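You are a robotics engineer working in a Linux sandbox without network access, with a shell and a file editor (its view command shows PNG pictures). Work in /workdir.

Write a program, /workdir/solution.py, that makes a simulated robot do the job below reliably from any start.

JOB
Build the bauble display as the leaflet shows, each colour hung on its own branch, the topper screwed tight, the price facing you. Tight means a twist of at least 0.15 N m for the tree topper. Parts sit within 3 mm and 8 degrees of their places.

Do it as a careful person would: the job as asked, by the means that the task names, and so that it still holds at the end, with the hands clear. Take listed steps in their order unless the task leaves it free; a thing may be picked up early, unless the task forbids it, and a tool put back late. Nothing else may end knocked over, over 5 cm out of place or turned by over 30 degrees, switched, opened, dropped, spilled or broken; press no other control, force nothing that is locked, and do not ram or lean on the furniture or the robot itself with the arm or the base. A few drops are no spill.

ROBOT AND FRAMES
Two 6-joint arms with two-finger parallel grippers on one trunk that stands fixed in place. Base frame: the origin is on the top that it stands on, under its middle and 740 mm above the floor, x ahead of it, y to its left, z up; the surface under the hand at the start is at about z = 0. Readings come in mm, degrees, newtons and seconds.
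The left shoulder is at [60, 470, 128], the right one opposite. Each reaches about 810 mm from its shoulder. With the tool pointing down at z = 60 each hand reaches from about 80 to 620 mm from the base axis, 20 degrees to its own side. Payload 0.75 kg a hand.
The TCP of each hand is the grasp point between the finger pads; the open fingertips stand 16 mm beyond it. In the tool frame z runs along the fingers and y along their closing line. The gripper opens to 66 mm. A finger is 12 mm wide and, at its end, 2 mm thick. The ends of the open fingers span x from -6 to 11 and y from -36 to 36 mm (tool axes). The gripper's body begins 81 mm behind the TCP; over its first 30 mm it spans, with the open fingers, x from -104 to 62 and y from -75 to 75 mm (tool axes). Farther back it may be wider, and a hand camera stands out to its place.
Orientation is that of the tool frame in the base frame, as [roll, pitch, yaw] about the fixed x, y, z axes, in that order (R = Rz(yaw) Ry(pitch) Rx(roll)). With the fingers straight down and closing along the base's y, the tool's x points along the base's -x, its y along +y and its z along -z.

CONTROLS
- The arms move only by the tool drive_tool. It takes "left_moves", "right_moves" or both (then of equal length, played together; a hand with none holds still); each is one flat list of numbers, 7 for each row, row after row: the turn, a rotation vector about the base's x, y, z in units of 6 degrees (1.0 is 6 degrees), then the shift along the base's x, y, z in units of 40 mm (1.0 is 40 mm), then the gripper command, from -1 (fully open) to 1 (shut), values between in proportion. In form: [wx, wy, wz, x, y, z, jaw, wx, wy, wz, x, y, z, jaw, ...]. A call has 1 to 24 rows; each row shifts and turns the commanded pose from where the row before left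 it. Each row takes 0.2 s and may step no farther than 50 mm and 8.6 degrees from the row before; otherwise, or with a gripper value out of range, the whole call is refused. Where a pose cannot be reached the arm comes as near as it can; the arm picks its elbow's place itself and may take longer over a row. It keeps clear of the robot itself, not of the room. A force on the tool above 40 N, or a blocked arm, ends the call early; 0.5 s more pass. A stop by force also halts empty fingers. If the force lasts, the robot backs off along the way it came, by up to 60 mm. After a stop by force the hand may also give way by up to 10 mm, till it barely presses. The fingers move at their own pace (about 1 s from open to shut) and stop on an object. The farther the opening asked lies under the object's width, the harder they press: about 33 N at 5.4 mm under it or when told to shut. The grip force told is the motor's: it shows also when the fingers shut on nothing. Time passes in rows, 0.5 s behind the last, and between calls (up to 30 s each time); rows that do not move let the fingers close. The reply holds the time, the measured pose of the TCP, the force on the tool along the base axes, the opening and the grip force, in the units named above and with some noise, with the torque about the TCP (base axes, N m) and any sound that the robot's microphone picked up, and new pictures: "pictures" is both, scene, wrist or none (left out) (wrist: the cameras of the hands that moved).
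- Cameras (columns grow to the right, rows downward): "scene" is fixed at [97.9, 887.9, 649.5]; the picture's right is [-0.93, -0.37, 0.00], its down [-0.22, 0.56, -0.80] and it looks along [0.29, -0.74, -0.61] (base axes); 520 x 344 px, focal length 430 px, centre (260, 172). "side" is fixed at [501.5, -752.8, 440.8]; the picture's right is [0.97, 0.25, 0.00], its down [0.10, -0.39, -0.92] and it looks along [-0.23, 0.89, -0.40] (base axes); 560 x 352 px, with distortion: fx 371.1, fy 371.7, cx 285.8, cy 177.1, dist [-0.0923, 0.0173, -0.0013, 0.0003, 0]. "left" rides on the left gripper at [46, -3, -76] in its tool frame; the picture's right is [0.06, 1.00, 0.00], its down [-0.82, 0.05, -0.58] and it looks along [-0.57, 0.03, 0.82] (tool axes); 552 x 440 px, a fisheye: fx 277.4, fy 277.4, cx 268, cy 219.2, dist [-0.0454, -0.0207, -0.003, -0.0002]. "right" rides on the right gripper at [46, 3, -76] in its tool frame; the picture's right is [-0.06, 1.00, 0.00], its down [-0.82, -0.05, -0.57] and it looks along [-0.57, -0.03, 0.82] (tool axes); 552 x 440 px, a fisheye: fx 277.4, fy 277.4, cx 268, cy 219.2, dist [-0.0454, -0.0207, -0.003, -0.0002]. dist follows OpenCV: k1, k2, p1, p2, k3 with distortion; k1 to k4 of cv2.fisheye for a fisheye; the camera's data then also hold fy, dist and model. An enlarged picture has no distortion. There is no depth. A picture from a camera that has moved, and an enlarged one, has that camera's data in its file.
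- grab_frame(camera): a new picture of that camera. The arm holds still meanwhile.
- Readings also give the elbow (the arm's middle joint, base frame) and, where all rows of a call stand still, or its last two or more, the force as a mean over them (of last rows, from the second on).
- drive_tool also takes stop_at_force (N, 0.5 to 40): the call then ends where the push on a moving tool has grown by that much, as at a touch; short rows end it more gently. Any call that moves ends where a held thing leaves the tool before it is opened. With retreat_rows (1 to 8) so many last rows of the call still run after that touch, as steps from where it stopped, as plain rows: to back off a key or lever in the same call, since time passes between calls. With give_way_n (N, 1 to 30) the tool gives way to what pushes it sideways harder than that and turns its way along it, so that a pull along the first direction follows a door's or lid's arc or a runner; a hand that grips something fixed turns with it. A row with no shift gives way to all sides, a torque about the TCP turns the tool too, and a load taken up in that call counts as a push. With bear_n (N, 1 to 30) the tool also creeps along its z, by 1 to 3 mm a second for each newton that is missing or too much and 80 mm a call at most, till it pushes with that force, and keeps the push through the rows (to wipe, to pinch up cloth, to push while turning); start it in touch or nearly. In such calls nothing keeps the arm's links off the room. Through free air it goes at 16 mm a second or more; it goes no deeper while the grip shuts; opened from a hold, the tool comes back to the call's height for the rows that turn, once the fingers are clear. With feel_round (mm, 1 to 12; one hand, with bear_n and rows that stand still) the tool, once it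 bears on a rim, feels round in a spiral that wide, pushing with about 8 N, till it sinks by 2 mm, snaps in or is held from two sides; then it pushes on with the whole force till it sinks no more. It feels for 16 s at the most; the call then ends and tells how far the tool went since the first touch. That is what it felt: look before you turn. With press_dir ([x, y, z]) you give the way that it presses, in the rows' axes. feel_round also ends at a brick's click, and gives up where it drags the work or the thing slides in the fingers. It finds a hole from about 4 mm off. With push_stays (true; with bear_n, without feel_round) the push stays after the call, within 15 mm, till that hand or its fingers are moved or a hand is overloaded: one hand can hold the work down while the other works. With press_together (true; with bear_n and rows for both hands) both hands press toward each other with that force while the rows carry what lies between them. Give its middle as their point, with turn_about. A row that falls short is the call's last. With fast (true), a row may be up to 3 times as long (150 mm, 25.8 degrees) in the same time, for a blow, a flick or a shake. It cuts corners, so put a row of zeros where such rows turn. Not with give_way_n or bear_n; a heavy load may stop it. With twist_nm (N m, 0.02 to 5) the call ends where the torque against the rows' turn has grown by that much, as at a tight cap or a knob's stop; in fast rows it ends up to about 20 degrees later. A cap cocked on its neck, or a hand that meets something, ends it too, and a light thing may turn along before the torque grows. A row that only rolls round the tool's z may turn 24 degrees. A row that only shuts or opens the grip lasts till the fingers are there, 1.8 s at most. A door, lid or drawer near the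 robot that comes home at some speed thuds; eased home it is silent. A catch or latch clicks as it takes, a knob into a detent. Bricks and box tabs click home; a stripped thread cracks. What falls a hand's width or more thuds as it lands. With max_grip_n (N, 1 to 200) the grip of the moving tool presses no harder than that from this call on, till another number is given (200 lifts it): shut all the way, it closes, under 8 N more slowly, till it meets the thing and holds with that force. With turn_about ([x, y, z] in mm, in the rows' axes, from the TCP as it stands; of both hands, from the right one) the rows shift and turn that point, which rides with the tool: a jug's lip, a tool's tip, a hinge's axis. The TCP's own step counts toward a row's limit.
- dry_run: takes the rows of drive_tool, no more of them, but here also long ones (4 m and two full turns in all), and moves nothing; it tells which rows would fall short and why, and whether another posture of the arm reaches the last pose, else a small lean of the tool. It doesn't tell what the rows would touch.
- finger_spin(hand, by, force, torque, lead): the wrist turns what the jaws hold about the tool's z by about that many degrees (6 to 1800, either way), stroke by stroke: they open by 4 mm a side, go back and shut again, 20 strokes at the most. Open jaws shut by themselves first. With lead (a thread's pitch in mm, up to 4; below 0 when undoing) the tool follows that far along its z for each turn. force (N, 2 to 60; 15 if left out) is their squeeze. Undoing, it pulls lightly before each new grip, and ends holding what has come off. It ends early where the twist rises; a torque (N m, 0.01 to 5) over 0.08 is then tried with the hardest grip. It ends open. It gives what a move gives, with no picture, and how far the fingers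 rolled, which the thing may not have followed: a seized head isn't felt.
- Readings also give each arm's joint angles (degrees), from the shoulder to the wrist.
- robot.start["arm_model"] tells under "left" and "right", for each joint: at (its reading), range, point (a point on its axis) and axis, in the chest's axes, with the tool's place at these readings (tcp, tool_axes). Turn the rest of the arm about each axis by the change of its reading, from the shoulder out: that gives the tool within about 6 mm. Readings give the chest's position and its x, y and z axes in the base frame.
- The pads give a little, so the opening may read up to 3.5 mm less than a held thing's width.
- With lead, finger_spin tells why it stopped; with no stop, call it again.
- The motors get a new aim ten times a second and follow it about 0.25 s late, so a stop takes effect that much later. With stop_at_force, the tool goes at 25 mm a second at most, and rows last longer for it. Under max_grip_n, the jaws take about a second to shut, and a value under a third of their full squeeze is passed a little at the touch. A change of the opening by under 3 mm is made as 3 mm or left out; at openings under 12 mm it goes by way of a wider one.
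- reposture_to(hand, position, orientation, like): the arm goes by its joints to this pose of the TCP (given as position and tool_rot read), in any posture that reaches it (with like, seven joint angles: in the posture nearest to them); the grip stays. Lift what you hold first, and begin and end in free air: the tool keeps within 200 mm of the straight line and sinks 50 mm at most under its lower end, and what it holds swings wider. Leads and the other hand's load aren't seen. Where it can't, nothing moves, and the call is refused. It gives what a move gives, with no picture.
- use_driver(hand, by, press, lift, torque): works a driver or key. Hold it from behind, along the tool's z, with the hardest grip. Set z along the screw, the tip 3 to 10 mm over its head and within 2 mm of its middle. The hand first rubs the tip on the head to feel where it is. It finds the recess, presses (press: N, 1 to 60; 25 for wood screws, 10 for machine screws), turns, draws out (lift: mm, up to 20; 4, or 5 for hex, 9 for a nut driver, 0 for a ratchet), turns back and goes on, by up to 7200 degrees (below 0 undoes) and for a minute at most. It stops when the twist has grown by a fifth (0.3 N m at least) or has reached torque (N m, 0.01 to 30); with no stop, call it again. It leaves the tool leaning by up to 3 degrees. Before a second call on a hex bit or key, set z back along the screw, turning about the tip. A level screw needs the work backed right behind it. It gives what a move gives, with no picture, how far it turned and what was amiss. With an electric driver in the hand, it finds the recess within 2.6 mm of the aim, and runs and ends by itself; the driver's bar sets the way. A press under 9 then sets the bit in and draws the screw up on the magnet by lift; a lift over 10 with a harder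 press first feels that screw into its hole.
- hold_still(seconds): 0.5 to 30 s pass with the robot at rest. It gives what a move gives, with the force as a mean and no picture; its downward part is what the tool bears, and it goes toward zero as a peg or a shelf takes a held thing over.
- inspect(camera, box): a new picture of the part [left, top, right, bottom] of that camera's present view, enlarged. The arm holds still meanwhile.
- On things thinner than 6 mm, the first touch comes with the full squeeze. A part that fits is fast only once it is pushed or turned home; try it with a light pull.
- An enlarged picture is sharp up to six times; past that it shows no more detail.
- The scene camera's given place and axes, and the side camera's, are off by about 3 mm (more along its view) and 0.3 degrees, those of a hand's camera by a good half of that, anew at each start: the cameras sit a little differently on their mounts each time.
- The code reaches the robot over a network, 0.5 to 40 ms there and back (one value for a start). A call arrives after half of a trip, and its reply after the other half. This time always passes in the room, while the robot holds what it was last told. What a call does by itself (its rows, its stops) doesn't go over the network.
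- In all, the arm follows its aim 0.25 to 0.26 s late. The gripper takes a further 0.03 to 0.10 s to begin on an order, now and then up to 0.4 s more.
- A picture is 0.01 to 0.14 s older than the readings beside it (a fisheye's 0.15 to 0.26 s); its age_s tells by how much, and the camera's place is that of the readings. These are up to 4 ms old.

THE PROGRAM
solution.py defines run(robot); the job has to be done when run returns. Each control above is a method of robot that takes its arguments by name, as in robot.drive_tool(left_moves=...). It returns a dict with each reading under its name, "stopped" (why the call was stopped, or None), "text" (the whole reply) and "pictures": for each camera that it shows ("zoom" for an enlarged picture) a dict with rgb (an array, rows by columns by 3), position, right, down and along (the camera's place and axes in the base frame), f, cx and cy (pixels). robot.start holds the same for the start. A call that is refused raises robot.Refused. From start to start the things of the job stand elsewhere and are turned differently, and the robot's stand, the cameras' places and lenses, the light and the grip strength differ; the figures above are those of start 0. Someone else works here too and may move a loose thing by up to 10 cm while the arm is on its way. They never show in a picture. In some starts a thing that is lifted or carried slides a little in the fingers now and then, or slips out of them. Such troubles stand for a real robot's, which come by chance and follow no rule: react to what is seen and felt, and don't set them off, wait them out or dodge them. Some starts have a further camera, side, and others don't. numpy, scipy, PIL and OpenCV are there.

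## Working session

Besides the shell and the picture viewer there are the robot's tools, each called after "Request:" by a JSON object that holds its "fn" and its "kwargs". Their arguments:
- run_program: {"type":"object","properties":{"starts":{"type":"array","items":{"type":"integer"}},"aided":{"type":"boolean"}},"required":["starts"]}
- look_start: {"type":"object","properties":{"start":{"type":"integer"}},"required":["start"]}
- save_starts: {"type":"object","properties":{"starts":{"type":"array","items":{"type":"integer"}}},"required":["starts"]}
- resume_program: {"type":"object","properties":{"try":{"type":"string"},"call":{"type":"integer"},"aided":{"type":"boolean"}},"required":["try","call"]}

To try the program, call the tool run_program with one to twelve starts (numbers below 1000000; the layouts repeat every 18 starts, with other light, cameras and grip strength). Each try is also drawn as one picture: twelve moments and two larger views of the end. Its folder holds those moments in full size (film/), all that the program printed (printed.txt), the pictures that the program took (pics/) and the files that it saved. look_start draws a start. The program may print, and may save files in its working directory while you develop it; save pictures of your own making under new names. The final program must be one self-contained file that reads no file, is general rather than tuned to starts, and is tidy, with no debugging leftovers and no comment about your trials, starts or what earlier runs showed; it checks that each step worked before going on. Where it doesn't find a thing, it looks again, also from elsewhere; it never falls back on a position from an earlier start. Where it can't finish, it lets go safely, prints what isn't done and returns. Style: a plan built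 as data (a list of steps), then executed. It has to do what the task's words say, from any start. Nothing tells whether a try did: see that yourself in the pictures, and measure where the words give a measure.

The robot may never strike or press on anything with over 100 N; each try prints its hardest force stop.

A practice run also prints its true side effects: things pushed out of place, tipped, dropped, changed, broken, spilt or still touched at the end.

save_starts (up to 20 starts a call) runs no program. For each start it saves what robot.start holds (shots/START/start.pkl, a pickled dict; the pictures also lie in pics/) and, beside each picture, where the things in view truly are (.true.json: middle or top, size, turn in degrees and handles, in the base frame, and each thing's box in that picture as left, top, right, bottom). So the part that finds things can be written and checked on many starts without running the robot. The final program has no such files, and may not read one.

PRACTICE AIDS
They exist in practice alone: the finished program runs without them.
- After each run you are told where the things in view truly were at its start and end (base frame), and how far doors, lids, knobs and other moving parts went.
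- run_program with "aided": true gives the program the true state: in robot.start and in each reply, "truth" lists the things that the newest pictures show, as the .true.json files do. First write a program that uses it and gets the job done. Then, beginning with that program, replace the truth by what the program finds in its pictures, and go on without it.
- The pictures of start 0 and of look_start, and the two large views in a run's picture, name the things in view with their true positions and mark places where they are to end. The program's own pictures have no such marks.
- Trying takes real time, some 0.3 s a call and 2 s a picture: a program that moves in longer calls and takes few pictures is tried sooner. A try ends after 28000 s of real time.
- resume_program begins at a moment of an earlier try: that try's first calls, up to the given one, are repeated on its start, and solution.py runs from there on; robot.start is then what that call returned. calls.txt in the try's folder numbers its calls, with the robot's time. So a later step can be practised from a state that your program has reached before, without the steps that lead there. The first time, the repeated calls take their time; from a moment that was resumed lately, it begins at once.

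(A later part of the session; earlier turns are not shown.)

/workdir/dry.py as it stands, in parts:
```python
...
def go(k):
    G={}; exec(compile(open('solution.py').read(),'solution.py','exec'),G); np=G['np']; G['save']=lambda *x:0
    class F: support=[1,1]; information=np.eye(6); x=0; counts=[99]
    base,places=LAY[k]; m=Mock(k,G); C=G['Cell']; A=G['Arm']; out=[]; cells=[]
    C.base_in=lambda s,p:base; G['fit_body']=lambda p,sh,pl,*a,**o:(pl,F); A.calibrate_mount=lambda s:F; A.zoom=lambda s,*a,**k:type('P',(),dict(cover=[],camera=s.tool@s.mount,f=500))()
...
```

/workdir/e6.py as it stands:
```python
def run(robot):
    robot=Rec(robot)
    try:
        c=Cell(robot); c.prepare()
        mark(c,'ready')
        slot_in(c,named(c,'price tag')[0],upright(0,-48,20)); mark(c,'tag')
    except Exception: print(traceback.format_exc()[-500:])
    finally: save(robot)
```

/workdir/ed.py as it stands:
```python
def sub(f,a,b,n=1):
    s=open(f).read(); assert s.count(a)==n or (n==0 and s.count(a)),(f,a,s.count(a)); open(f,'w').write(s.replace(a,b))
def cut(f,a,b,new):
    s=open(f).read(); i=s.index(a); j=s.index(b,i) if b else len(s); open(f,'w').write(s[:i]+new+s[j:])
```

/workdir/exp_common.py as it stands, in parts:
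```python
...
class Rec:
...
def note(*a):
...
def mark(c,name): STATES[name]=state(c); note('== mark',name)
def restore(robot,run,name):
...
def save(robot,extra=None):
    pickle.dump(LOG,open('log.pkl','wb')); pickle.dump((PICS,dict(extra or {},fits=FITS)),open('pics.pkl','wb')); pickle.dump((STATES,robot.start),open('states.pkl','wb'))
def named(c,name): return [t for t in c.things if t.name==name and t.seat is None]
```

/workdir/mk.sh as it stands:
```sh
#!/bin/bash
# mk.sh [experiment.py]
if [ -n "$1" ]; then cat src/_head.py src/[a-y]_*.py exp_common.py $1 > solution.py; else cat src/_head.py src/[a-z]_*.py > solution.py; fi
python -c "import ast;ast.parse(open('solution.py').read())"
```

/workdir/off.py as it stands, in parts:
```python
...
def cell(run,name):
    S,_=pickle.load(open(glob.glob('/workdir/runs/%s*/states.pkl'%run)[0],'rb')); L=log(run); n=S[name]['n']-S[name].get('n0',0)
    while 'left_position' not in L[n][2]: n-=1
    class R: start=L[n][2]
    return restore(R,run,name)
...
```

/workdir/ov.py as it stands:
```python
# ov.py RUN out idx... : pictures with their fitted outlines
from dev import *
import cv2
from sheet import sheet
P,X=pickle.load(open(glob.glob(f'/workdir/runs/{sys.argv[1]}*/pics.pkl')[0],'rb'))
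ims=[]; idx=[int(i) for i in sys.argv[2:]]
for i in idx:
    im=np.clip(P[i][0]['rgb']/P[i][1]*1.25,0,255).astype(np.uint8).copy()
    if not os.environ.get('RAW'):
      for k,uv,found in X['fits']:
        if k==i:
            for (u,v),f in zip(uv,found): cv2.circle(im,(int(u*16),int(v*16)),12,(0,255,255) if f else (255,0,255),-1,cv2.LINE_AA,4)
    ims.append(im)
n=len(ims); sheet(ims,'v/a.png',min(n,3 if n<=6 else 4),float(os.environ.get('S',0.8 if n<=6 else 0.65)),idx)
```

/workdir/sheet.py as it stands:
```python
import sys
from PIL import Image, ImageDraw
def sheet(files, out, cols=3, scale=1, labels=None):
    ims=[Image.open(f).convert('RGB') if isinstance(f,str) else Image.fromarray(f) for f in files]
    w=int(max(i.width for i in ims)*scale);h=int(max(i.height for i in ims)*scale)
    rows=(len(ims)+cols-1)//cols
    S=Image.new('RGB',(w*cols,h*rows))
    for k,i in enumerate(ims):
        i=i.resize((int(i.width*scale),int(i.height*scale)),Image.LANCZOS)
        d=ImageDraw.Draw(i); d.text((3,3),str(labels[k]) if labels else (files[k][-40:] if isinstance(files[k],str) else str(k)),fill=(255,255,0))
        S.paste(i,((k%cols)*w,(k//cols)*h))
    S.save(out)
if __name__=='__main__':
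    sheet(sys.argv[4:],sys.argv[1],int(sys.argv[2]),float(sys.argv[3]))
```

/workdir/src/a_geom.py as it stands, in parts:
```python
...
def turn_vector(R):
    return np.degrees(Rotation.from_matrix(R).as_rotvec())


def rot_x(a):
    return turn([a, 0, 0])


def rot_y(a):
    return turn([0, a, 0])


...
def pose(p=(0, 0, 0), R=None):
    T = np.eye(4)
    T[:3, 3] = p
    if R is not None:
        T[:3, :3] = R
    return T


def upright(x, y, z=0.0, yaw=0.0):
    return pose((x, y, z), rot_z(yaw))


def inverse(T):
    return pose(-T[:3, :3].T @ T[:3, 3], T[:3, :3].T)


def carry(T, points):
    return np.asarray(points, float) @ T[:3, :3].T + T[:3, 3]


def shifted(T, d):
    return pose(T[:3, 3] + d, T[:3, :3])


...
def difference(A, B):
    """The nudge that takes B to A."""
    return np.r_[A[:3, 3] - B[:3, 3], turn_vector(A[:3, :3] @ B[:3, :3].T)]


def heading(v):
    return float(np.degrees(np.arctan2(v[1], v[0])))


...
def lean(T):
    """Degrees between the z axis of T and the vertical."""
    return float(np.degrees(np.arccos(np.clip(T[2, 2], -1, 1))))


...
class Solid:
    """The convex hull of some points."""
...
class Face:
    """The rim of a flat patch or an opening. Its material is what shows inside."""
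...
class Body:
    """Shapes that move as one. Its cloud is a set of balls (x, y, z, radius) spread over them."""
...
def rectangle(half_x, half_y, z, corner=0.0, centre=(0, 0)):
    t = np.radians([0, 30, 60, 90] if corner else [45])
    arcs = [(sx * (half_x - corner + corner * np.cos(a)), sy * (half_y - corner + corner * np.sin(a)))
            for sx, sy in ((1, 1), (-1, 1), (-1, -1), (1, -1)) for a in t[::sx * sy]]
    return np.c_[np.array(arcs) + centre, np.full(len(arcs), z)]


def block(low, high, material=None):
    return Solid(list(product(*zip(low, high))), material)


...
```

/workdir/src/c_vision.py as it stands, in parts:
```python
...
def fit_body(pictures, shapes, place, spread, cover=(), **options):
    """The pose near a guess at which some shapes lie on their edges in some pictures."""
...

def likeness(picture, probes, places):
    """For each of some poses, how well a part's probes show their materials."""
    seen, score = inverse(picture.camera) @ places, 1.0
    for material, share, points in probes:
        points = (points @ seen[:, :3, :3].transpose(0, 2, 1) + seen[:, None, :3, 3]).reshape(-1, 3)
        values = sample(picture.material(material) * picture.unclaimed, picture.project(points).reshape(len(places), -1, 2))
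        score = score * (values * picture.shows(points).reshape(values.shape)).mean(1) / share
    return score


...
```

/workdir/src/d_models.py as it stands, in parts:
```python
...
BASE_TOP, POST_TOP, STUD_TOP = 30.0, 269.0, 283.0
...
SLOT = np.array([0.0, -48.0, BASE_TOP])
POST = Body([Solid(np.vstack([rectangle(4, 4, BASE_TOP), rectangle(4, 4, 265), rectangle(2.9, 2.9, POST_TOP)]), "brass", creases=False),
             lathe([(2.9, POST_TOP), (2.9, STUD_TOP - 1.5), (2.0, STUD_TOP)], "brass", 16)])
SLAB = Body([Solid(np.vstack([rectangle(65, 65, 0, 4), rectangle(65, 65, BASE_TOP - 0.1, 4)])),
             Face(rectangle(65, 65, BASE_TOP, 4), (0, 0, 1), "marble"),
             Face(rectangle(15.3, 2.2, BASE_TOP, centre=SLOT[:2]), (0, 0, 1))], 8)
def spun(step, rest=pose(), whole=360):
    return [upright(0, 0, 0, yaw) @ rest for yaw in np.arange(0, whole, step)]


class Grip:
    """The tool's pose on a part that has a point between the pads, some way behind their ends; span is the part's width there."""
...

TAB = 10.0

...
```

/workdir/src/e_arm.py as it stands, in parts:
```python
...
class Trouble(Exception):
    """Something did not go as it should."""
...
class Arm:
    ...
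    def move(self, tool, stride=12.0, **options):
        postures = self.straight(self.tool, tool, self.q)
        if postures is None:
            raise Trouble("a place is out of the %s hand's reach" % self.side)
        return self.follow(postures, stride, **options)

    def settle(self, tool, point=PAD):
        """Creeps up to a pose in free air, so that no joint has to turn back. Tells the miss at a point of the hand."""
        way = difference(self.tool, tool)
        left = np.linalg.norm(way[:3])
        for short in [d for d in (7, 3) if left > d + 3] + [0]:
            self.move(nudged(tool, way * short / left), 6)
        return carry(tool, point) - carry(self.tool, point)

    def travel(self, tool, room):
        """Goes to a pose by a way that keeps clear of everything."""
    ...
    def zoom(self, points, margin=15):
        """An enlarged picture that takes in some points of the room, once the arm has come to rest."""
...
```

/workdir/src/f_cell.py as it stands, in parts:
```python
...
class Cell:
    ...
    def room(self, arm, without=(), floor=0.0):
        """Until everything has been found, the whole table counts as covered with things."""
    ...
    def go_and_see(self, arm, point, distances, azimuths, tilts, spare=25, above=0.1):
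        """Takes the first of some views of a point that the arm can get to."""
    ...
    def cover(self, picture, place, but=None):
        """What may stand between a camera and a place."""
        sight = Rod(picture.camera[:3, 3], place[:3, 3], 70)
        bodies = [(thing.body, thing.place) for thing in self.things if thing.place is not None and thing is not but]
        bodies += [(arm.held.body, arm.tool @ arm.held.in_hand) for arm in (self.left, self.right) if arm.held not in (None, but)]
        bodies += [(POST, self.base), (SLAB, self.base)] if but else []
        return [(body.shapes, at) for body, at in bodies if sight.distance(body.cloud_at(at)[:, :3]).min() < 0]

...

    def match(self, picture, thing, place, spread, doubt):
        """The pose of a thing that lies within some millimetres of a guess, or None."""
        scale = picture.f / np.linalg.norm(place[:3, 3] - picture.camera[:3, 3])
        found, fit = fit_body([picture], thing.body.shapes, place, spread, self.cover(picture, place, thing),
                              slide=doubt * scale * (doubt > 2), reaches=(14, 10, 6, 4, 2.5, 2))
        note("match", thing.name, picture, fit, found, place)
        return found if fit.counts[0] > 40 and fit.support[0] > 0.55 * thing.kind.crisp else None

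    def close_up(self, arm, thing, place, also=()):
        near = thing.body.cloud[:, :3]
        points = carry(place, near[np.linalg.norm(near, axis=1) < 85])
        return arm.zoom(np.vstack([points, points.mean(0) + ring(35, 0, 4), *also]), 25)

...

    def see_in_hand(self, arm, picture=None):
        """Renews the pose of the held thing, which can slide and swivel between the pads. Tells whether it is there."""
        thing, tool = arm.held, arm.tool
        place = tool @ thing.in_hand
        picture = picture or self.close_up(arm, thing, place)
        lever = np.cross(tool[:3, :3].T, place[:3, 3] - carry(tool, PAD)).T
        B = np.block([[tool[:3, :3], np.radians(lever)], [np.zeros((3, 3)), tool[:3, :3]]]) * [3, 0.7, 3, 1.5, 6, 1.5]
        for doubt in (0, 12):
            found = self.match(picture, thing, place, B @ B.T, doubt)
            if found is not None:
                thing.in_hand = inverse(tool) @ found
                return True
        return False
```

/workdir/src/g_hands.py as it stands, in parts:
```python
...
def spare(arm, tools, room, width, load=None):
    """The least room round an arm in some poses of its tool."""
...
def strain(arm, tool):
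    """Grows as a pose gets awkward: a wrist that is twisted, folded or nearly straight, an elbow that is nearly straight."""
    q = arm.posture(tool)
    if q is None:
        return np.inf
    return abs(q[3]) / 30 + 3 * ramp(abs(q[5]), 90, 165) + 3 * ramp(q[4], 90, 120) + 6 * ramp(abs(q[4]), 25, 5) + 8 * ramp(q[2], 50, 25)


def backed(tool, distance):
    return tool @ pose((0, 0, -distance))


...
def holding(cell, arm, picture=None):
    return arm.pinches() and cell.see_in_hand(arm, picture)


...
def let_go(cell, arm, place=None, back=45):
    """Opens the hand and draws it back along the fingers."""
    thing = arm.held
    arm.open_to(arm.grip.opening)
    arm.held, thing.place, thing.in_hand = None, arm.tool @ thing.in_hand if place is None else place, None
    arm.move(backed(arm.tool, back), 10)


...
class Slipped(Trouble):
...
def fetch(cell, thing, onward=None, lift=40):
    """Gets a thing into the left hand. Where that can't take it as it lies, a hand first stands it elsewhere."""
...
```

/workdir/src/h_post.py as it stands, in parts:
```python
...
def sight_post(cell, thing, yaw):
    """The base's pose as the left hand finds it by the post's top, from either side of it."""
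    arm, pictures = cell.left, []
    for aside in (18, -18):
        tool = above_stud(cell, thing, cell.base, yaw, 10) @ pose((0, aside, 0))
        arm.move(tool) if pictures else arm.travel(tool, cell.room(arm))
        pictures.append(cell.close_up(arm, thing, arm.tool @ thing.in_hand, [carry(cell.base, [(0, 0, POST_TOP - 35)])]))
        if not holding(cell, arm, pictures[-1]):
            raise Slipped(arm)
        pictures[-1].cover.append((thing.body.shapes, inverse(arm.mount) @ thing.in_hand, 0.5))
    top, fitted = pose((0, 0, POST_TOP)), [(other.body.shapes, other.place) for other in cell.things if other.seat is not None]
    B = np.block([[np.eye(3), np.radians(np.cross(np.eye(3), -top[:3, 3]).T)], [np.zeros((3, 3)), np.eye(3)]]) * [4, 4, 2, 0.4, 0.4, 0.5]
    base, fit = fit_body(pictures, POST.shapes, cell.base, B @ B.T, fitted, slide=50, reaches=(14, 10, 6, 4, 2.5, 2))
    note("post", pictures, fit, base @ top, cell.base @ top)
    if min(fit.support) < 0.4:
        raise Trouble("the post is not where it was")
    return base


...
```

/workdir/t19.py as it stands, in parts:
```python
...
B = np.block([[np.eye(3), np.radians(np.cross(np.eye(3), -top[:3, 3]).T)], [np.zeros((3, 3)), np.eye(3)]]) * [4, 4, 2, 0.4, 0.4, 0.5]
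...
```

View /workdir/v/a.png

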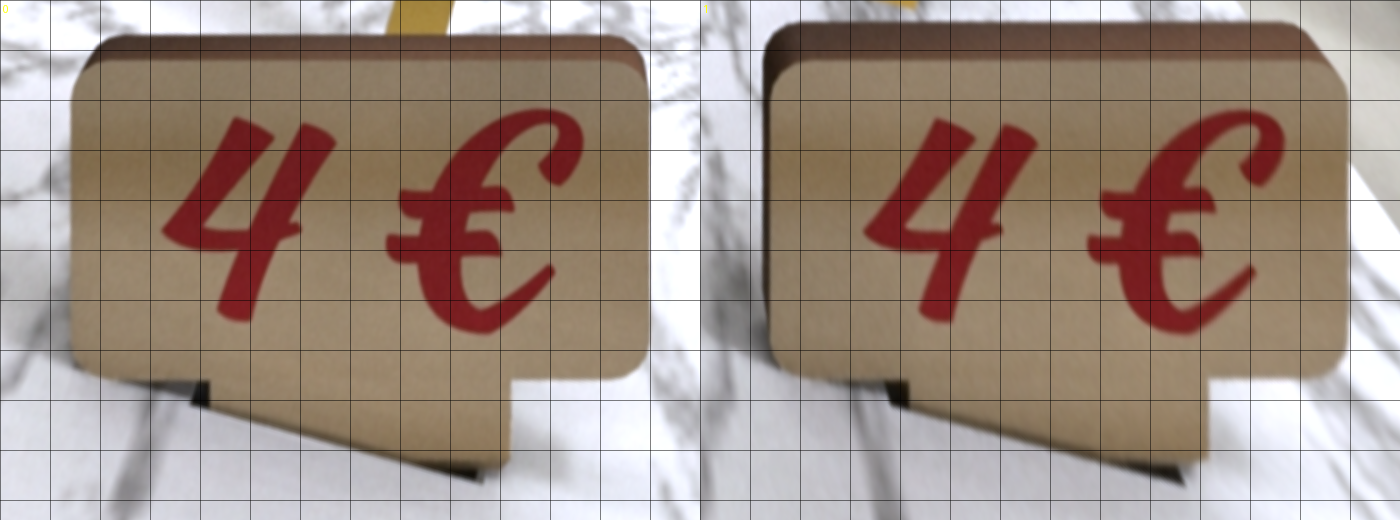

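```bash
cd /workdir; export OMP_NUM_THREADS=1 OPENBLAS_NUM_THREADS=1; python - <<'E'
from ed import *
f='src/d_models.py'
cut(f,'TAB = 10.0','KIT =','''TAB = 8.0


class Tag:
    """Its price is on the side of -y, and its cut edges are dark."""
    crisp = 0.6
    plate = rectangle(29, 16, 0, 4, (0, TAB + 16))[:, [0, 2, 1]]
    body = Body([Solid(np.vstack([plate - (0, 2, 0), plate + (0, 2, 0)])), block((-15, -2, 0), (15, 2, TAB)),
                 Face(plate - (0, 2, 0), (0, -1, 0), "plywood"), Face(plate + (0, 2, 0), (0, 1, 0), "plywood"),
                 Face(rectangle(28.7, 2, TAB + 32) - [[0, 0, 0]], (0, 0, 1))])
    probes = [("reddish", 0.3, np.array(list(product(range(-16, 17, 4), [-2.0], (19, 24, 29))))),
              ("plywood", 0.9, np.array([(x, -2, z) for x in (-25, 25) for z in (14, 24, 34)] + [(x, -2, 37.5) for x in (-15, 0, 15)]))]
    standing, symmetries = spun(10), [pose()]
    lying = [T for face in (90, -90) for T in spun(10, pose((0, 0, 2), rot_x(face)) @ pose((0, 0, -24)))]
    grips = [Grip(4, (-8, 0, 25), 0, tilt, 8, roll, end) for end, tilt, roll in product(spun(180), (28, 34, 22, 40), (0, 180))]
    loose_grips = []


''')
sub(f,' - [[0, 0, 0]]','')
f='src/f_cell.py'
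sub(f,"def match(self, picture, thing, place, spread, doubt):","def match(self, picture, thing, place, spread, doubt, turns=(0,)):")
sub(f,"slide=doubt * scale * (doubt > 2), reaches","slide=doubt * scale * (doubt > 2), turns=turns, reaches")
sub(f,"    def see_in_hand",'''    def see_askew(self, arm, thing):
        """Like see, for a thing that may lean."""
        found = self.match(self.close_up(arm, thing, thing.place), thing, thing.place, [3, 3, 3, 6, 6, 3], 8, range(-16, 17, 4))
        if found is not None:
            thing.place = found
        return found is not None

    def see_in_hand''')
E
cat > src/i_tag.py <<'E'


# ---------------------------------------------------------------- the price tag

def sight_slot(cell, thing, seat, end):
    """The base's pose as the left hand finds it by the slot, from either side of it."""
    arm, pictures = cell.left, []
    for aside in (-15, 10):
        tool = cell.base @ shifted(seat, [14 * end, aside, TAB + 14]) @ inverse(thing.in_hand)
        arm.move(tool) if pictures else arm.travel(tool, cell.room(arm))
        pictures.append(cell.close_up(arm, thing, arm.tool @ thing.in_hand, [carry(cell.base, rectangle(45, 20, BASE_TOP, centre=SLOT[:2]))]))
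        if not holding(cell, arm, pictures[-1]):
            raise Slipped(arm)
        pictures[-1].cover.append((thing.body.shapes, inverse(arm.mount) @ thing.in_hand, 0.5))
    base, fit = fit_body(pictures, SLAB.shapes + POST.shapes, cell.base, [4, 4, 2, 0.4, 0.4, 1], slide=40, reaches=(14, 10, 6, 4, 2.5, 2))
    note("post", pictures, fit, base @ seat, cell.base @ seat)
    if min(fit.support) < 0.4:
        raise Trouble("the slot is not where it was")
    return base


def slot_in(cell, thing, seat):
    """Stands the price tag in its slot, corner first: that corner finds the slot's side, then its end."""
    arm = cell.left

    def tilted(end, inward, across, height, dip, tip):
        corner = np.array([15.0 * end, -2, 0])
        return seat @ pose(corner + [-inward * end, across, TAB + height], rot_x(tip) @ rot_y(dip * end)) @ pose(-corner)

    def onward(grip):
        tools = [cell.base @ place @ grip.tool for place in (seat, tilted(np.sign(grip.tool[0, 3]), 3, 0, -3, 7, 5))]
        return spare(arm, tools + [backed(tools[0], 45), shifted(tools[0], [0, 0, 30])], cell.room(arm), grip.opening) - strain(arm, tools[0])

    fetch(cell, thing, onward)
    end = np.sign(arm.grip.tool[0, 3])
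    note("dry", heading(arm.tool[:3, 2]), arm.tool[2, :3])
    for inward, reach in ((3.5, 1.3), (4.5, 2.3), (2.5, 1.8)):
        base = sight_slot(cell, thing, seat, end)
        mark(cell, "slot")

        def at(*numbers):
            return base @ tilted(end, *numbers) @ inverse(thing.in_hand)

        arm.move(at(inward, 2, 12, 7, 5), 8)
        arm.settle(at(inward, 2, 2, 7, 5))
        for numbers in ((inward, 2, -3, 7, 5), (inward, -reach, -3, 7, 5), (-reach, -0.4, -3.3, 7, 2), (-0.6, 0, -6, 6, 0), (0, 0, -TAB - 2.5, 0, 0)):
            arm.move(at(*numbers), 1.5, free=False)
            now = inverse(base @ seat) @ arm.tool @ thing.in_hand
            note("tab", numbers, (carry(now, (15 * end, -2, 0)) - (15 * end, -2, TAB)) * (-end, 1, 1), turn_vector(now[:3, :3]))
        if difference(arm.tool, at(0, 0, -TAB, 0, 0))[2] < 2.5:
            break
        arm.move(at(0, 0, 14, 0, 0), 5, free=False)
    else:
        raise Trouble("the price tag does not go into its slot")
    let_go(cell, arm, base @ seat)
    front = heading(base[:3, 1]) + np.array([0, -15, 15, -30, 30])
    if not cell.go_and_see(arm, carry(thing.place, (0, 0, 20)), (180, 210, 240), front, (20, 10), 12, 0.2) or not cell.see_askew(arm, thing):
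        raise Trouble("the price tag is not in its slot")
    miss = difference(thing.place, cell.base @ seat)
    note("tag", miss)
    if abs(miss[2]) > 2.5 or np.linalg.norm(miss[3:]) > 5:
        raise Trouble("the price tag stands askew")
    thing.seat, thing.place = seat, cell.base @ seat
E
sed -i 's/upright(0,-48,20)/upright(0,-48,22)/' e6.py off.py; ./mk.sh e6.py; python dry.py | cut -c1-200; cat t15.py | head -40
```

```text
0 calls 36 rows 187 3s 82.1088957241616 [ 0.4 -0.  -0.9]
1 calls 34 rows 177 3s 87.0810415672395 [ 0.4 -0.  -0.9]
2 calls 32 rows 168 1s -88.08815918155757 [ 0.4  0.  -0.9]
3 calls 33 rows 198 3s 89.0786222372449 [ 0.4 -0.  -0.9]
4 calls 34 rows 177 2s 92.07653027493316 [ 0.4 -0.  -0.9]
5 calls 35 rows 180 2s 91.07551689403786 [ 0.4 -0.  -0.9]
6 calls 33 rows 179 3s 85.08543887920112 [ 0.4 -0.  -0.9]
7 calls 34 rows 179 3s 89.07956465921121 [ 0.4 -0.  -0.9]
8 calls 36 rows 178 2s 87.08514131165123 [ 0.4 -0.  -0.9]
9 calls 33 rows 184 2s 86.07821322640054 [ 0.4 -0.  -0.9]
10 calls 36 rows 182 2s 91.07966477148531 [ 0.4 -0.  -0.9]
11 calls 34 rows 173 2s 89.08022832148825 [ 0.4 -0.  -0.9]
12 calls 32 rows 178 3s 83.08639448009517 [ 0.4 -0.  -0.9]
13 calls 34 rows 197 3s 86.07916277108727 [ 0.4 -0.  -0.9]
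14 calls 35 rows 183 2s 93.07654481027949 [ 0.4 -0.  -0.9]
15 calls 33 rows 179 2s 94.07816072331785 [ 0.4 -0.  -0.9]
16 calls 33 rows 160 2s 83.08549427680659 [ 0.4 -0.  -0.9]
17 calls 32 rows 175 2s 99.0712158182803 [ 0.4 -0.  -0.9]
from dev import *
load('a_','b_','c_','d_')
from sheet import sheet
import time
M={n:k for n,k,c in KIT}
if __name__=='__main__':
  for run in sys.argv[1:]:
    P,X=pics(run); t=time.time()
    things=[Thing(n,k) for n,k,c in KIT for _ in range(c)]
    recognise([P[i] for i in X['views']],things)
    print(round(time.time()-t,1),'; '.join(f"{t.name}({t.place[0,3]:.0f},{t.place[1,3]:.0f},{heading(t.place[:,0]):.0f}){t.score:.2f}" if t.place is not None else t.name+' MISSING' for t in things))
```

Request:
{"fn": "run_program", "kwargs": {"starts": [0,2,16]}}

```text
start 0: the program ran to its end; ended at 159 s after 112 calls; force stops 0; side effects: dtree price is still touched; picture: runs/019_start0/film.png
truly, at the start (base frame, mm): marble base middle [373.0, 154.0, 141.0], turned -82.0 degrees; long sleeve middle [444.0, -2.0, 38.0], turned -101.0 degrees; longest branch middle [346.0, -242.0, 7.0], turned 13.0 degrees; hooked bauble middle [256.0, 486.0, 47.0], turned -98.0 degrees; hooked bauble middle [307.0, 418.0, 47.0], turned -98.0 degrees; hooked bauble middle [299.0, 359.0, 47.0], turned -98.0 degrees; hooked bauble middle [434.0, 462.0, 47.0], turned -98.0 degrees; short sleeve middle [158.0, 228.0, 18.0], turned -79.0 degrees; long branch middle [376.0, -155.0, 7.0], turned -4.0 degrees; hooked bauble middle [240.0, 367.0, 47.0], turned -98.0 degrees; hooked bauble middle [375.0, 470.0, 47.0], turned -98.0 degrees; short sleeve middle [355.0, 278.0, 18.0], turned -93.0 degrees; short branch middle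 [357.0, -102.0, 7.0], turned -1.0 degrees; hooked bauble middle [315.0, 478.0, 47.0], turned -98.0 degrees; hooked bauble middle [359.0, 351.0, 47.0], turned -98.0 degrees; short sleeve middle [401.0, 270.0, 18.0], turned -54.0 degrees
truly, at the end (base frame, mm): marble base middle [373.0, 154.0, 141.0], turned -82.0 degrees; long sleeve middle [444.0, -2.0, 38.0], turned -101.0 degrees; longest branch middle [346.0, -242.0, 7.0], turned 13.0 degrees; hooked bauble middle [255.0, 486.0, 47.0], turned -98.0 degrees; hooked bauble middle [307.0, 419.0, 47.0], turned -98.0 degrees; hooked bauble middle [299.0, 359.0, 47.0], turned -98.0 degrees; hooked bauble middle [434.0, 462.0, 47.0], turned -98.0 degrees; short sleeve middle [158.0, 228.0, 18.0], turned -79.0 degrees; long branch middle [376.0, -155.0, 7.0], turned -4.0 degrees; hooked bauble middle [239.0, 367.0, 47.0], turned -98.0 degrees; hooked bauble middle [374.0, 470.0, 47.0], turned -98.0 degrees; short sleeve middle [355.0, 278.0, 18.0], turned -93.0 degrees; short branch middle [357.0, -102.0, 7.0], turned -1.0 degrees; hooked bauble middle [315.0, 478.0, 47.0], turned -98.0 degrees; hooked bauble middle [358.0, 351.0, 47.0], turned -98.0 degrees; short sleeve middle [401.0, 270.0, 18.0], turned -54.0 degrees
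Traceback (most recent call last):
  File "solution.py", line 1640, in run
    slot_in(c,named(c,'price tag')[0],upright(0,-48,22)); mark(c,'tag')
    ~~~~~~~^^^^^^^^^^^^^^^^^^^^^^^^^^^^^^^^^^^^^^^^^^^^^
  File "solution.py", line 1557, in slot_in
    base = sight_slot(cell, thing, seat, end)
  File "solution.py", line 1537, in sight_slot
    raise Trouble("the slot is not where it was")
<run_path>.Trouble: the slot is not where it was

start 2: the program ran to its end; ended at 123 s after 91 calls; force stops 0; side effects: dtree price is still touched; picture: runs/019_start2/film.png
truly, at the start (base frame, mm): marble base middle [393.0, 161.0, 141.0], turned -107.0 degrees; long sleeve middle [467.0, -25.0, 38.0], turned -104.0 degrees; longest branch middle [420.0, -227.0, 7.0], turned 10.0 degrees; hooked bauble middle [292.0, 482.0, 47.0], turned -88.0 degrees; hooked bauble middle [354.0, 424.0, 47.0], turned -88.0 degrees; hooked bauble middle [357.0, 364.0, 47.0], turned -88.0 degrees; hooked bauble middle [472.0, 489.0, 47.0], turned -88.0 degrees; short sleeve middle [185.0, 187.0, 18.0], turned -74.0 degrees; long branch middle [341.0, -160.0, 7.0], turned 0.0 degrees; hooked bauble middle [297.0, 362.0, 47.0], turned -88.0 degrees; hooked bauble middle [412.0, 486.0, 47.0], turned -88.0 degrees; short sleeve middle [261.0, 171.0, 18.0], turned -120.0 degrees; short branch middle [440.0, -108.0, 7.0], turned -2.0 degrees; hooked bauble middle [352.0, 484.0, 47.0], turned -88.0 degrees; hooked bauble middle [416.0, 367.0, 47.0], turned -88.0 degrees; short sleeve middle [267.0, 274.0, 18.0], turned -111.0 degrees
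truly, at the end (base frame, mm): marble base middle [393.0, 161.0, 141.0], turned -107.0 degrees; long sleeve middle [467.0, -25.0, 38.0], turned -104.0 degrees; longest branch middle [420.0, -227.0, 7.0], turned 10.0 degrees; hooked bauble middle [291.0, 482.0, 47.0], turned -88.0 degrees; hooked bauble middle [354.0, 424.0, 47.0], turned -88.0 degrees; hooked bauble middle [356.0, 364.0, 47.0], turned -88.0 degrees; hooked bauble middle [471.0, 489.0, 47.0], turned -88.0 degrees; short sleeve middle [185.0, 187.0, 18.0], turned -74.0 degrees; long branch middle [341.0, -160.0, 7.0], turned 0.0 degrees; hooked bauble middle [296.0, 362.0, 47.0], turned -88.0 degrees; hooked bauble middle [411.0, 486.0, 47.0], turned -88.0 degrees; short sleeve middle [261.0, 171.0, 18.0], turned -120.0 degrees; short branch middle [440.0, -108.0, 7.0], turned -2.0 degrees; hooked bauble middle [351.0, 484.0, 47.0], turned -88.0 degrees; hooked bauble middle [416.0, 367.0, 47.0], turned -88.0 degrees; short sleeve middle [267.0, 274.0, 18.0], turned -111.0 degrees
Traceback (most recent call last):
  File "solution.py", line 1640, in run
    slot_in(c,named(c,'price tag')[0],upright(0,-48,22)); mark(c,'tag')
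    ~~~~~~~^^^^^^^^^^^^^^^^^^^^^^^^^^^^^^^^^^^^^^^^^^^^^
  File "solution.py", line 1557, in slot_in
    base = sight_slot(cell, thing, seat, end)
  File "solution.py", line 1537, in sight_slot
    raise Trouble("the slot is not where it was")
<run_path>.Trouble: the slot is not where it was

start 16: the program ran to its end; ended at 185 s after 129 calls; force stops 0; side effects: dtree price is still touched; picture: runs/019_start16/film.png
truly, at the start (base frame, mm): marble base middle [375.0, 151.0, 141.0], turned -128.0 degrees; long sleeve middle [446.0, -4.0, 38.0], turned -103.0 degrees; longest branch middle [383.0, -237.0, 7.0], turned -7.0 degrees; hooked bauble middle [228.0, 487.0, 47.0], turned -97.0 degrees; hooked bauble middle [280.0, 420.0, 47.0], turned -97.0 degrees; hooked bauble middle [272.0, 360.0, 47.0], turned -97.0 degrees; hooked bauble middle [406.0, 464.0, 47.0], turned -97.0 degrees; short sleeve middle [224.0, 257.0, 18.0], turned -110.0 degrees; long branch middle [372.0, -169.0, 7.0], turned -5.0 degrees; hooked bauble middle [213.0, 368.0, 47.0], turned -97.0 degrees; hooked bauble middle [347.0, 472.0, 47.0], turned -97.0 degrees; short sleeve middle [360.0, 277.0, 18.0], turned -94.0 degrees; short branch middle [345.0, -109.0, 7.0], turned 1.0 degrees; hooked bauble middle [287.0, 479.0, 47.0], turned -97.0 degrees; hooked bauble middle [332.0, 353.0, 47.0], turned -97.0 degrees; short sleeve middle [216.0, 139.0, 18.0], turned -65.0 degrees
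truly, at the end (base frame, mm): marble base middle [375.0, 151.0, 141.0], turned -128.0 degrees; long sleeve middle [446.0, -4.0, 38.0], turned -103.0 degrees; longest branch middle [383.0, -237.0, 7.0], turned -7.0 degrees; hooked bauble middle [227.0, 487.0, 47.0], turned -97.0 degrees; hooked bauble middle [279.0, 420.0, 47.0], turned -97.0 degrees; hooked bauble middle [271.0, 361.0, 47.0], turned -97.0 degrees; hooked bauble middle [406.0, 464.0, 47.0], turned -97.0 degrees; short sleeve middle [224.0, 257.0, 18.0], turned -110.0 degrees; long branch middle [372.0, -169.0, 7.0], turned -5.0 degrees; hooked bauble middle [212.0, 368.0, 47.0], turned -97.0 degrees; hooked bauble middle [346.0, 472.0, 47.0], turned -97.0 degrees; short sleeve middle [360.0, 277.0, 18.0], turned -94.0 degrees; short branch middle [345.0, -109.0, 7.0], turned 1.0 degrees; hooked bauble middle [287.0, 480.0, 47.0], turned -97.0 degrees; hooked bauble middle [331.0, 353.0, 47.0], turned -97.0 degrees; short sleeve middle [216.0, 139.0, 18.0], turned -65.0 degrees
Traceback (most recent call last):
  File "solution.py", line 1640, in run
    slot_in(c,named(c,'price tag')[0],upright(0,-48,22)); mark(c,'tag')
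    ~~~~~~~^^^^^^^^^^^^^^^^^^^^^^^^^^^^^^^^^^^^^^^^^^^^^
  File "solution.py", line 1573, in slot_in
    raise Trouble("the price tag does not go into its slot")
<run_path>.Trouble: the price tag does not go into its slot
```

```bash
cd /workdir; for s in 0 2 16; do echo == $s; cut -c1-140 runs/019_start$s/notes.txt; done; S=0.62 python ov.py 019_start0 23 24 25 26 27 28 29 30
```

```text
== 0
88 == mark ready
92 match price tag pic29 sup 0.74/182 [-3.6 0.1 2.0 0.0 -0.1 -0.2]
95 match price tag pic30 sup 0.88/192 [-0.0 -0.2 0.1 -0.0 -0.0 0.0]
100 take price tag [-0.2 -0.3 -0.5] 2.7
103 match price tag pic31 sup 1.00/103 [-0.0 0.2 2.0 1.4 -0.5 0.1]
103 dry 81.3 [0.4 -0.0 -0.9]
109 match price tag pic32 sup 1.00/86 [0.1 -0.3 -0.1 -0.8 0.2 -0.1]
112 match price tag pic33 sup 1.00/86 [0.0 -0.2 0.0 -0.4 -0.0 -0.0]
112 post pic32,33 sup 0.22/193,0.72/407 [6.6 4.1 -6.7 -0.1 0.1 0.2]
== 2
67 == mark ready
72 match price tag pic23 sup 0.99/182 [-5.8 1.2 2.5 0.0 0.0 0.4]
75 match price tag pic24 sup 0.77/196 [-0.0 0.0 -0.3 0.1 0.0 -0.0]
80 take price tag [-0.7 0.1 0.2] 2.9
83 match price tag pic25 sup 0.93/101 [0.2 0.4 0.8 -2.0 0.7 0.5]
83 dry -86.7 [0.4 -0.0 -0.9]
88 match price tag pic26 sup 0.97/79 [-0.1 0.0 0.2 0.6 -0.7 -0.3]
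91 match price tag pic27 sup 0.96/84 [0.1 0.4 0.2 0.6 -0.1 -0.1]
91 post pic26,27 sup 0.15/233,0.69/569 [2.8 -1.4 -3.4 -0.0 0.2 0.0]
== 16
65 == mark ready
69 match price tag pic23 sup 0.69/182 [-4.9 1.3 2.4 0.0 -0.1 0.6]
72 match price tag pic24 sup 0.67/190 [0.3 0.1 -0.4 -0.0 0.0 0.0]
77 take price tag [0.2 -0.6 -0.5] 2.9
80 match price tag pic25 sup 1.00/99 [-0.1 1.2 2.5 3.4 -1.3 0.6]
80 dry 83.5 [0.4 -0.0 -0.9]
86 match price tag pic26 sup 1.00/75 [-0.1 -0.2 1.3 -0.0 -0.1 -0.1]
89 match price tag pic27 sup 1.00/77 [-0.4 -0.5 0.4 -0.8 0.5 -0.0]
89 post pic26,27 sup 1.00/263,0.88/494 [-2.3 -0.2 -1.0 0.0 0.3 0.2]
89 == mark slot
94 tab (3.5, 2, -3, 7, 5) [4.1 2.9 1.6] [5.1 7.5 -0.2]
95 tab (3.5, -1.3, -3, 7, 5) [3.5 1.6 1.4] [6.0 6.9 0.3]
96 tab (-1.3, -0.4, -3.3, 7, 2) [1.6 1.0 0.0] [2.5 7.1 0.3]
97 tab (-0.6, 0, -6, 6, 0) [1.4 1.2 0.3] [0.8 6.2 -0.0]
98 tab (0, 0, -10.5, 0, 0) [-0.6 1.5 1.0] [1.3 -0.2 -0.3]
102 match price tag pic28 sup 1.00/76 [0.1 0.1 2.4 1.8 -1.3 -0.1]
105 match price tag pic29 sup 1.00/71 [-0.2 -0.2 0.2 -0.4 0.2 -0.0]
105 post pic28,29 sup 1.00/224,0.97/472 [-2.4 -0.2 -1.3 -0.1 0.0 0.1]
105 == mark slot
109 tab (4.5, 2, -3, 7, 5) [5.3 2.7 3.0] [5.6 7.3 0.1]
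110 tab (4.5, -2.3, -3, 7, 5) [5.1 2.2 2.8] [5.9 7.3 0.4]
111 tab (-2.3, -0.4, -3.3, 7, 2) [1.2 2.4 2.8] [2.9 7.5 -0.0]
112 tab (-0.6, 0, -6, 6, 0) [0.9 2.7 3.0] [1.2 6.2 -0.0]
113 tab (0, 0, -10.5, 0, 0) [-0.1 3.5 3.5] [1.4 -0.3 -0.1]
117 match price tag pic30 sup 1.00/71 [0.1 0.1 1.4 0.1 -0.0 0.1]
120 match price tag pic31 sup 1.00/71 [-0.2 -0.3 -0.3 -0.7 0.5 -0.0]
120 post pic30,31 sup 0.99/250,0.97/453 [-2.3 -0.3 -1.1 -0.1 0.1 0.1]
120 == mark slot
124 tab (2.5, 2, -3, 7, 5) [2.8 3.6 3.0] [5.9 7.2 0.4]
125 tab (2.5, -1.8, -3, 7, 5) [3.0 3.4 2.7] [6.0 7.5 -0.0]
126 tab (-1.8, -0.4, -3.3, 7, 2) [3.1 3.6 2.7] [2.7 7.8 0.2]
127 tab (-0.6, 0, -6, 6, 0) [2.9 4.1 2.7] [1.0 6.7 0.1]
128 tab (0, 0, -10.5, 0, 0) [2.0 5.7 3.0] [2.0 0.3 -0.0]
```

View /workdir/v/a.png

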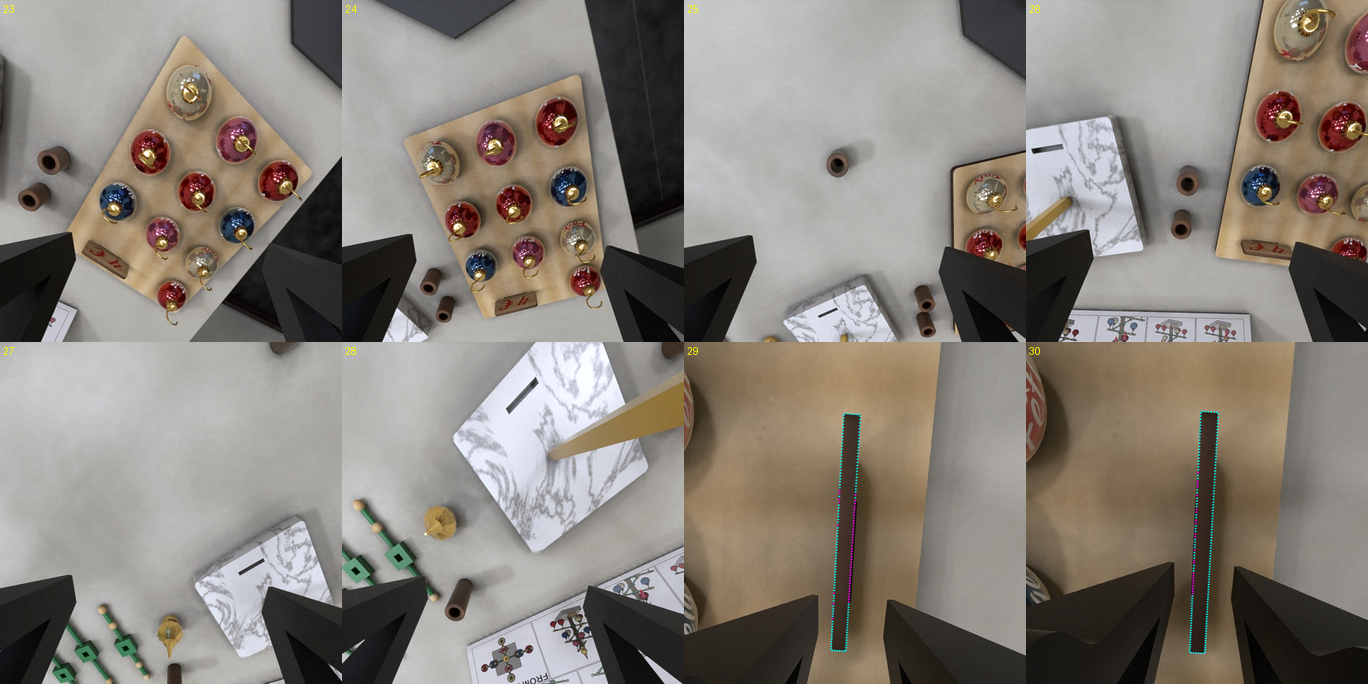

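```bash
cd /workdir; export OMP_NUM_THREADS=1 OPENBLAS_NUM_THREADS=1; python - <<'E'
from ed import *
sub('src/c_vision.py','def likeness(','''def best_fit(pictures, shapes, place, spread, cover, slide, enough, turns=(0,)):
    """Like fit_body, but where too little of the outline is found it tries again from farther off."""
    fits = []
    for options in (dict(), dict(slide=slide / 2, turns=turns), dict(slide=slide, turns=turns)):
        fits.append(fit_body(pictures, shapes, place, spread, cover, reaches=(14, 10, 6, 4, 2.5, 2), **options))
        if min(fits[-1][1].support) > enough:
            break
    return max(fits, key=lambda found: np.dot(found[1].support, found[1].counts))


def likeness(''')
sub('src/i_tag.py',"fit_body(pictures, SLAB.shapes + POST.shapes, cell.base, [4, 4, 2, 0.4, 0.4, 1], slide=40, reaches=(14, 10, 6, 4, 2.5, 2))","best_fit(pictures, SLAB.shapes + POST.shapes, cell.base, [4, 4, 2, 0.4, 0.4, 1], [], 50, 0.8)")
sub('src/h_post.py',"fit_body(pictures, POST.shapes, cell.base, B @ B.T, fitted, slide=50, reaches=(14, 10, 6, 4, 2.5, 2))","best_fit(pictures, POST.shapes, cell.base, B @ B.T, fitted, 60, 0.8)")
sub('src/d_models.py',"[Grip(4, (-8, 0, 25), 0, tilt, 8, roll, end)","[Grip(4, (-8, 0, 21), 0, tilt, 8, roll, end)")
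sub('src/d_models.py',"standing, symmetries = spun(10), [pose()]","standing, symmetries = spun(10, pose((0, 0, 2))), [pose()]")
sub('dry.py',"class F: support=[1,1];","class F: support=[1,1]; counts=[99,99];")
sub('dry.py',"; counts=[99]\n","\n")
E
cat > e7.py <<'E'
def run(robot):
    robot=Rec(robot)
    try:
        c=restore(robot,'019_start16','ready'); t=named(c,'price tag')[0]; a=c.left; seat=upright(0,-48,22)
        def tilted(end, inward, across, height, dip, tip):
            corner = np.array([15.0 * end, -2, 0])
            return seat @ pose(corner + [-inward * end, across, TAB + height], rot_x(tip) @ rot_y(dip * end)) @ pose(-corner)
        def onward(grip):
            tools = [c.base @ place @ grip.tool for place in (seat, tilted(np.sign(grip.tool[0, 3]), 3, 0, -3, 7, 5))]
            return spare(a, tools + [backed(tools[0], 45), shifted(tools[0], [0, 0, 30])], c.room(a), grip.opening) - strain(a, tools[0])
        fetch(c,t,onward); end=np.sign(a.grip.tool[0,3]); note('end',end)
        base=sight_slot(c,t,seat,end)
        a.move(base@tilted(end,4,0,6,7,0)@inverse(t.in_hand))
        ok=c.go_and_see(c.right,carry(c.base,(0,-48,40)),(200,240,280,320),heading(base[:3,1])+np.array([0,15,30,45,60,75]),(30,20,40,10),15,0.25); note('observer',ok,heading(c.right.tool[:3,2]))
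        c.right.zoom(carry(c.base,rectangle(50,25,40,centre=(0,-48))),10)
        mark(c,'obs'); STATES['obs']['sight']=base
    except Exception: print(traceback.format_exc()[-500:])
    finally: save(robot)
E
./mk.sh e7.py
```

```text
(no output)
```

Request:
{"fn": "resume_program", "kwargs": {"try": "019_start16", "call": 65}}

```text
start 16: the program ran to its end; ended at 111 s after 27 calls; force stops 0; side effects: dtree price is still touched; picture: runs/020_start16/film.png
truly, at the start (base frame, mm): marble base middle [375.0, 151.0, 141.0], turned -128.0 degrees; long sleeve middle [446.0, -4.0, 38.0], turned -103.0 degrees; longest branch middle [383.0, -237.0, 7.0], turned -7.0 degrees; hooked bauble middle [228.0, 487.0, 47.0], turned -97.0 degrees; hooked bauble middle [280.0, 420.0, 47.0], turned -97.0 degrees; hooked bauble middle [272.0, 360.0, 47.0], turned -97.0 degrees; hooked bauble middle [406.0, 464.0, 47.0], turned -97.0 degrees; short sleeve middle [224.0, 257.0, 18.0], turned -110.0 degrees; long branch middle [372.0, -169.0, 7.0], turned -5.0 degrees; hooked bauble middle [213.0, 368.0, 47.0], turned -97.0 degrees; hooked bauble middle [347.0, 472.0, 47.0], turned -97.0 degrees; short sleeve middle [360.0, 277.0, 18.0], turned -94.0 degrees; short branch middle [345.0, -109.0, 7.0], turned 1.0 degrees; hooked bauble middle [287.0, 479.0, 47.0], turned -97.0 degrees; hooked bauble middle [332.0, 353.0, 47.0], turned -97.0 degrees; short sleeve middle [216.0, 139.0, 18.0], turned -65.0 degrees
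truly, at the end (base frame, mm): marble base middle [375.0, 151.0, 141.0], turned -128.0 degrees; long sleeve middle [446.0, -4.0, 38.0], turned -103.0 degrees; longest branch middle [383.0, -237.0, 7.0], turned -7.0 degrees; hooked bauble middle [227.0, 487.0, 47.0], turned -97.0 degrees; hooked bauble middle [279.0, 420.0, 47.0], turned -97.0 degrees; hooked bauble middle [271.0, 361.0, 47.0], turned -97.0 degrees; hooked bauble middle [406.0, 464.0, 47.0], turned -97.0 degrees; short sleeve middle [224.0, 257.0, 18.0], turned -110.0 degrees; long branch middle [372.0, -169.0, 7.0], turned -5.0 degrees; hooked bauble middle [212.0, 368.0, 47.0], turned -97.0 degrees; hooked bauble middle [346.0, 472.0, 47.0], turned -97.0 degrees; short sleeve middle [360.0, 277.0, 18.0], turned -94.0 degrees; short branch middle [345.0, -109.0, 7.0], turned 1.0 degrees; hooked bauble middle [287.0, 480.0, 47.0], turned -97.0 degrees; hooked bauble middle [331.0, 353.0, 47.0], turned -97.0 degrees; short sleeve middle [216.0, 139.0, 18.0], turned -65.0 degrees
```

```bash
cd /workdir; cut -c1-140 runs/020*/notes.txt; S=0.8 python ov.py 020 2 3 4 5 6 7
```

```text
69 match price tag pic2 sup 0.72/178 [-4.8 1.1 2.4 0.0 -0.1 0.6]
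72 match price tag pic3 sup 0.67/192 [0.3 0.2 -0.3 -0.0 0.0 0.0]
77 take price tag [-0.5 -0.4 0.5] 2.9
80 match price tag pic4 sup 1.00/103 [0.0 0.9 2.0 2.8 -0.6 0.2]
80 end 1.0
86 match price tag pic5 sup 1.00/79 [-0.3 -0.4 1.5 0.2 -0.1 -0.2]
89 match price tag pic6 sup 1.00/79 [-0.4 -0.5 0.5 -0.7 0.5 -0.0]
89 post pic5,6 sup 0.85/252,0.62/453 [-2.5 -0.2 -1.4 0.0 0.0 0.1]
90 observer False 19.3
92 == mark obs
```

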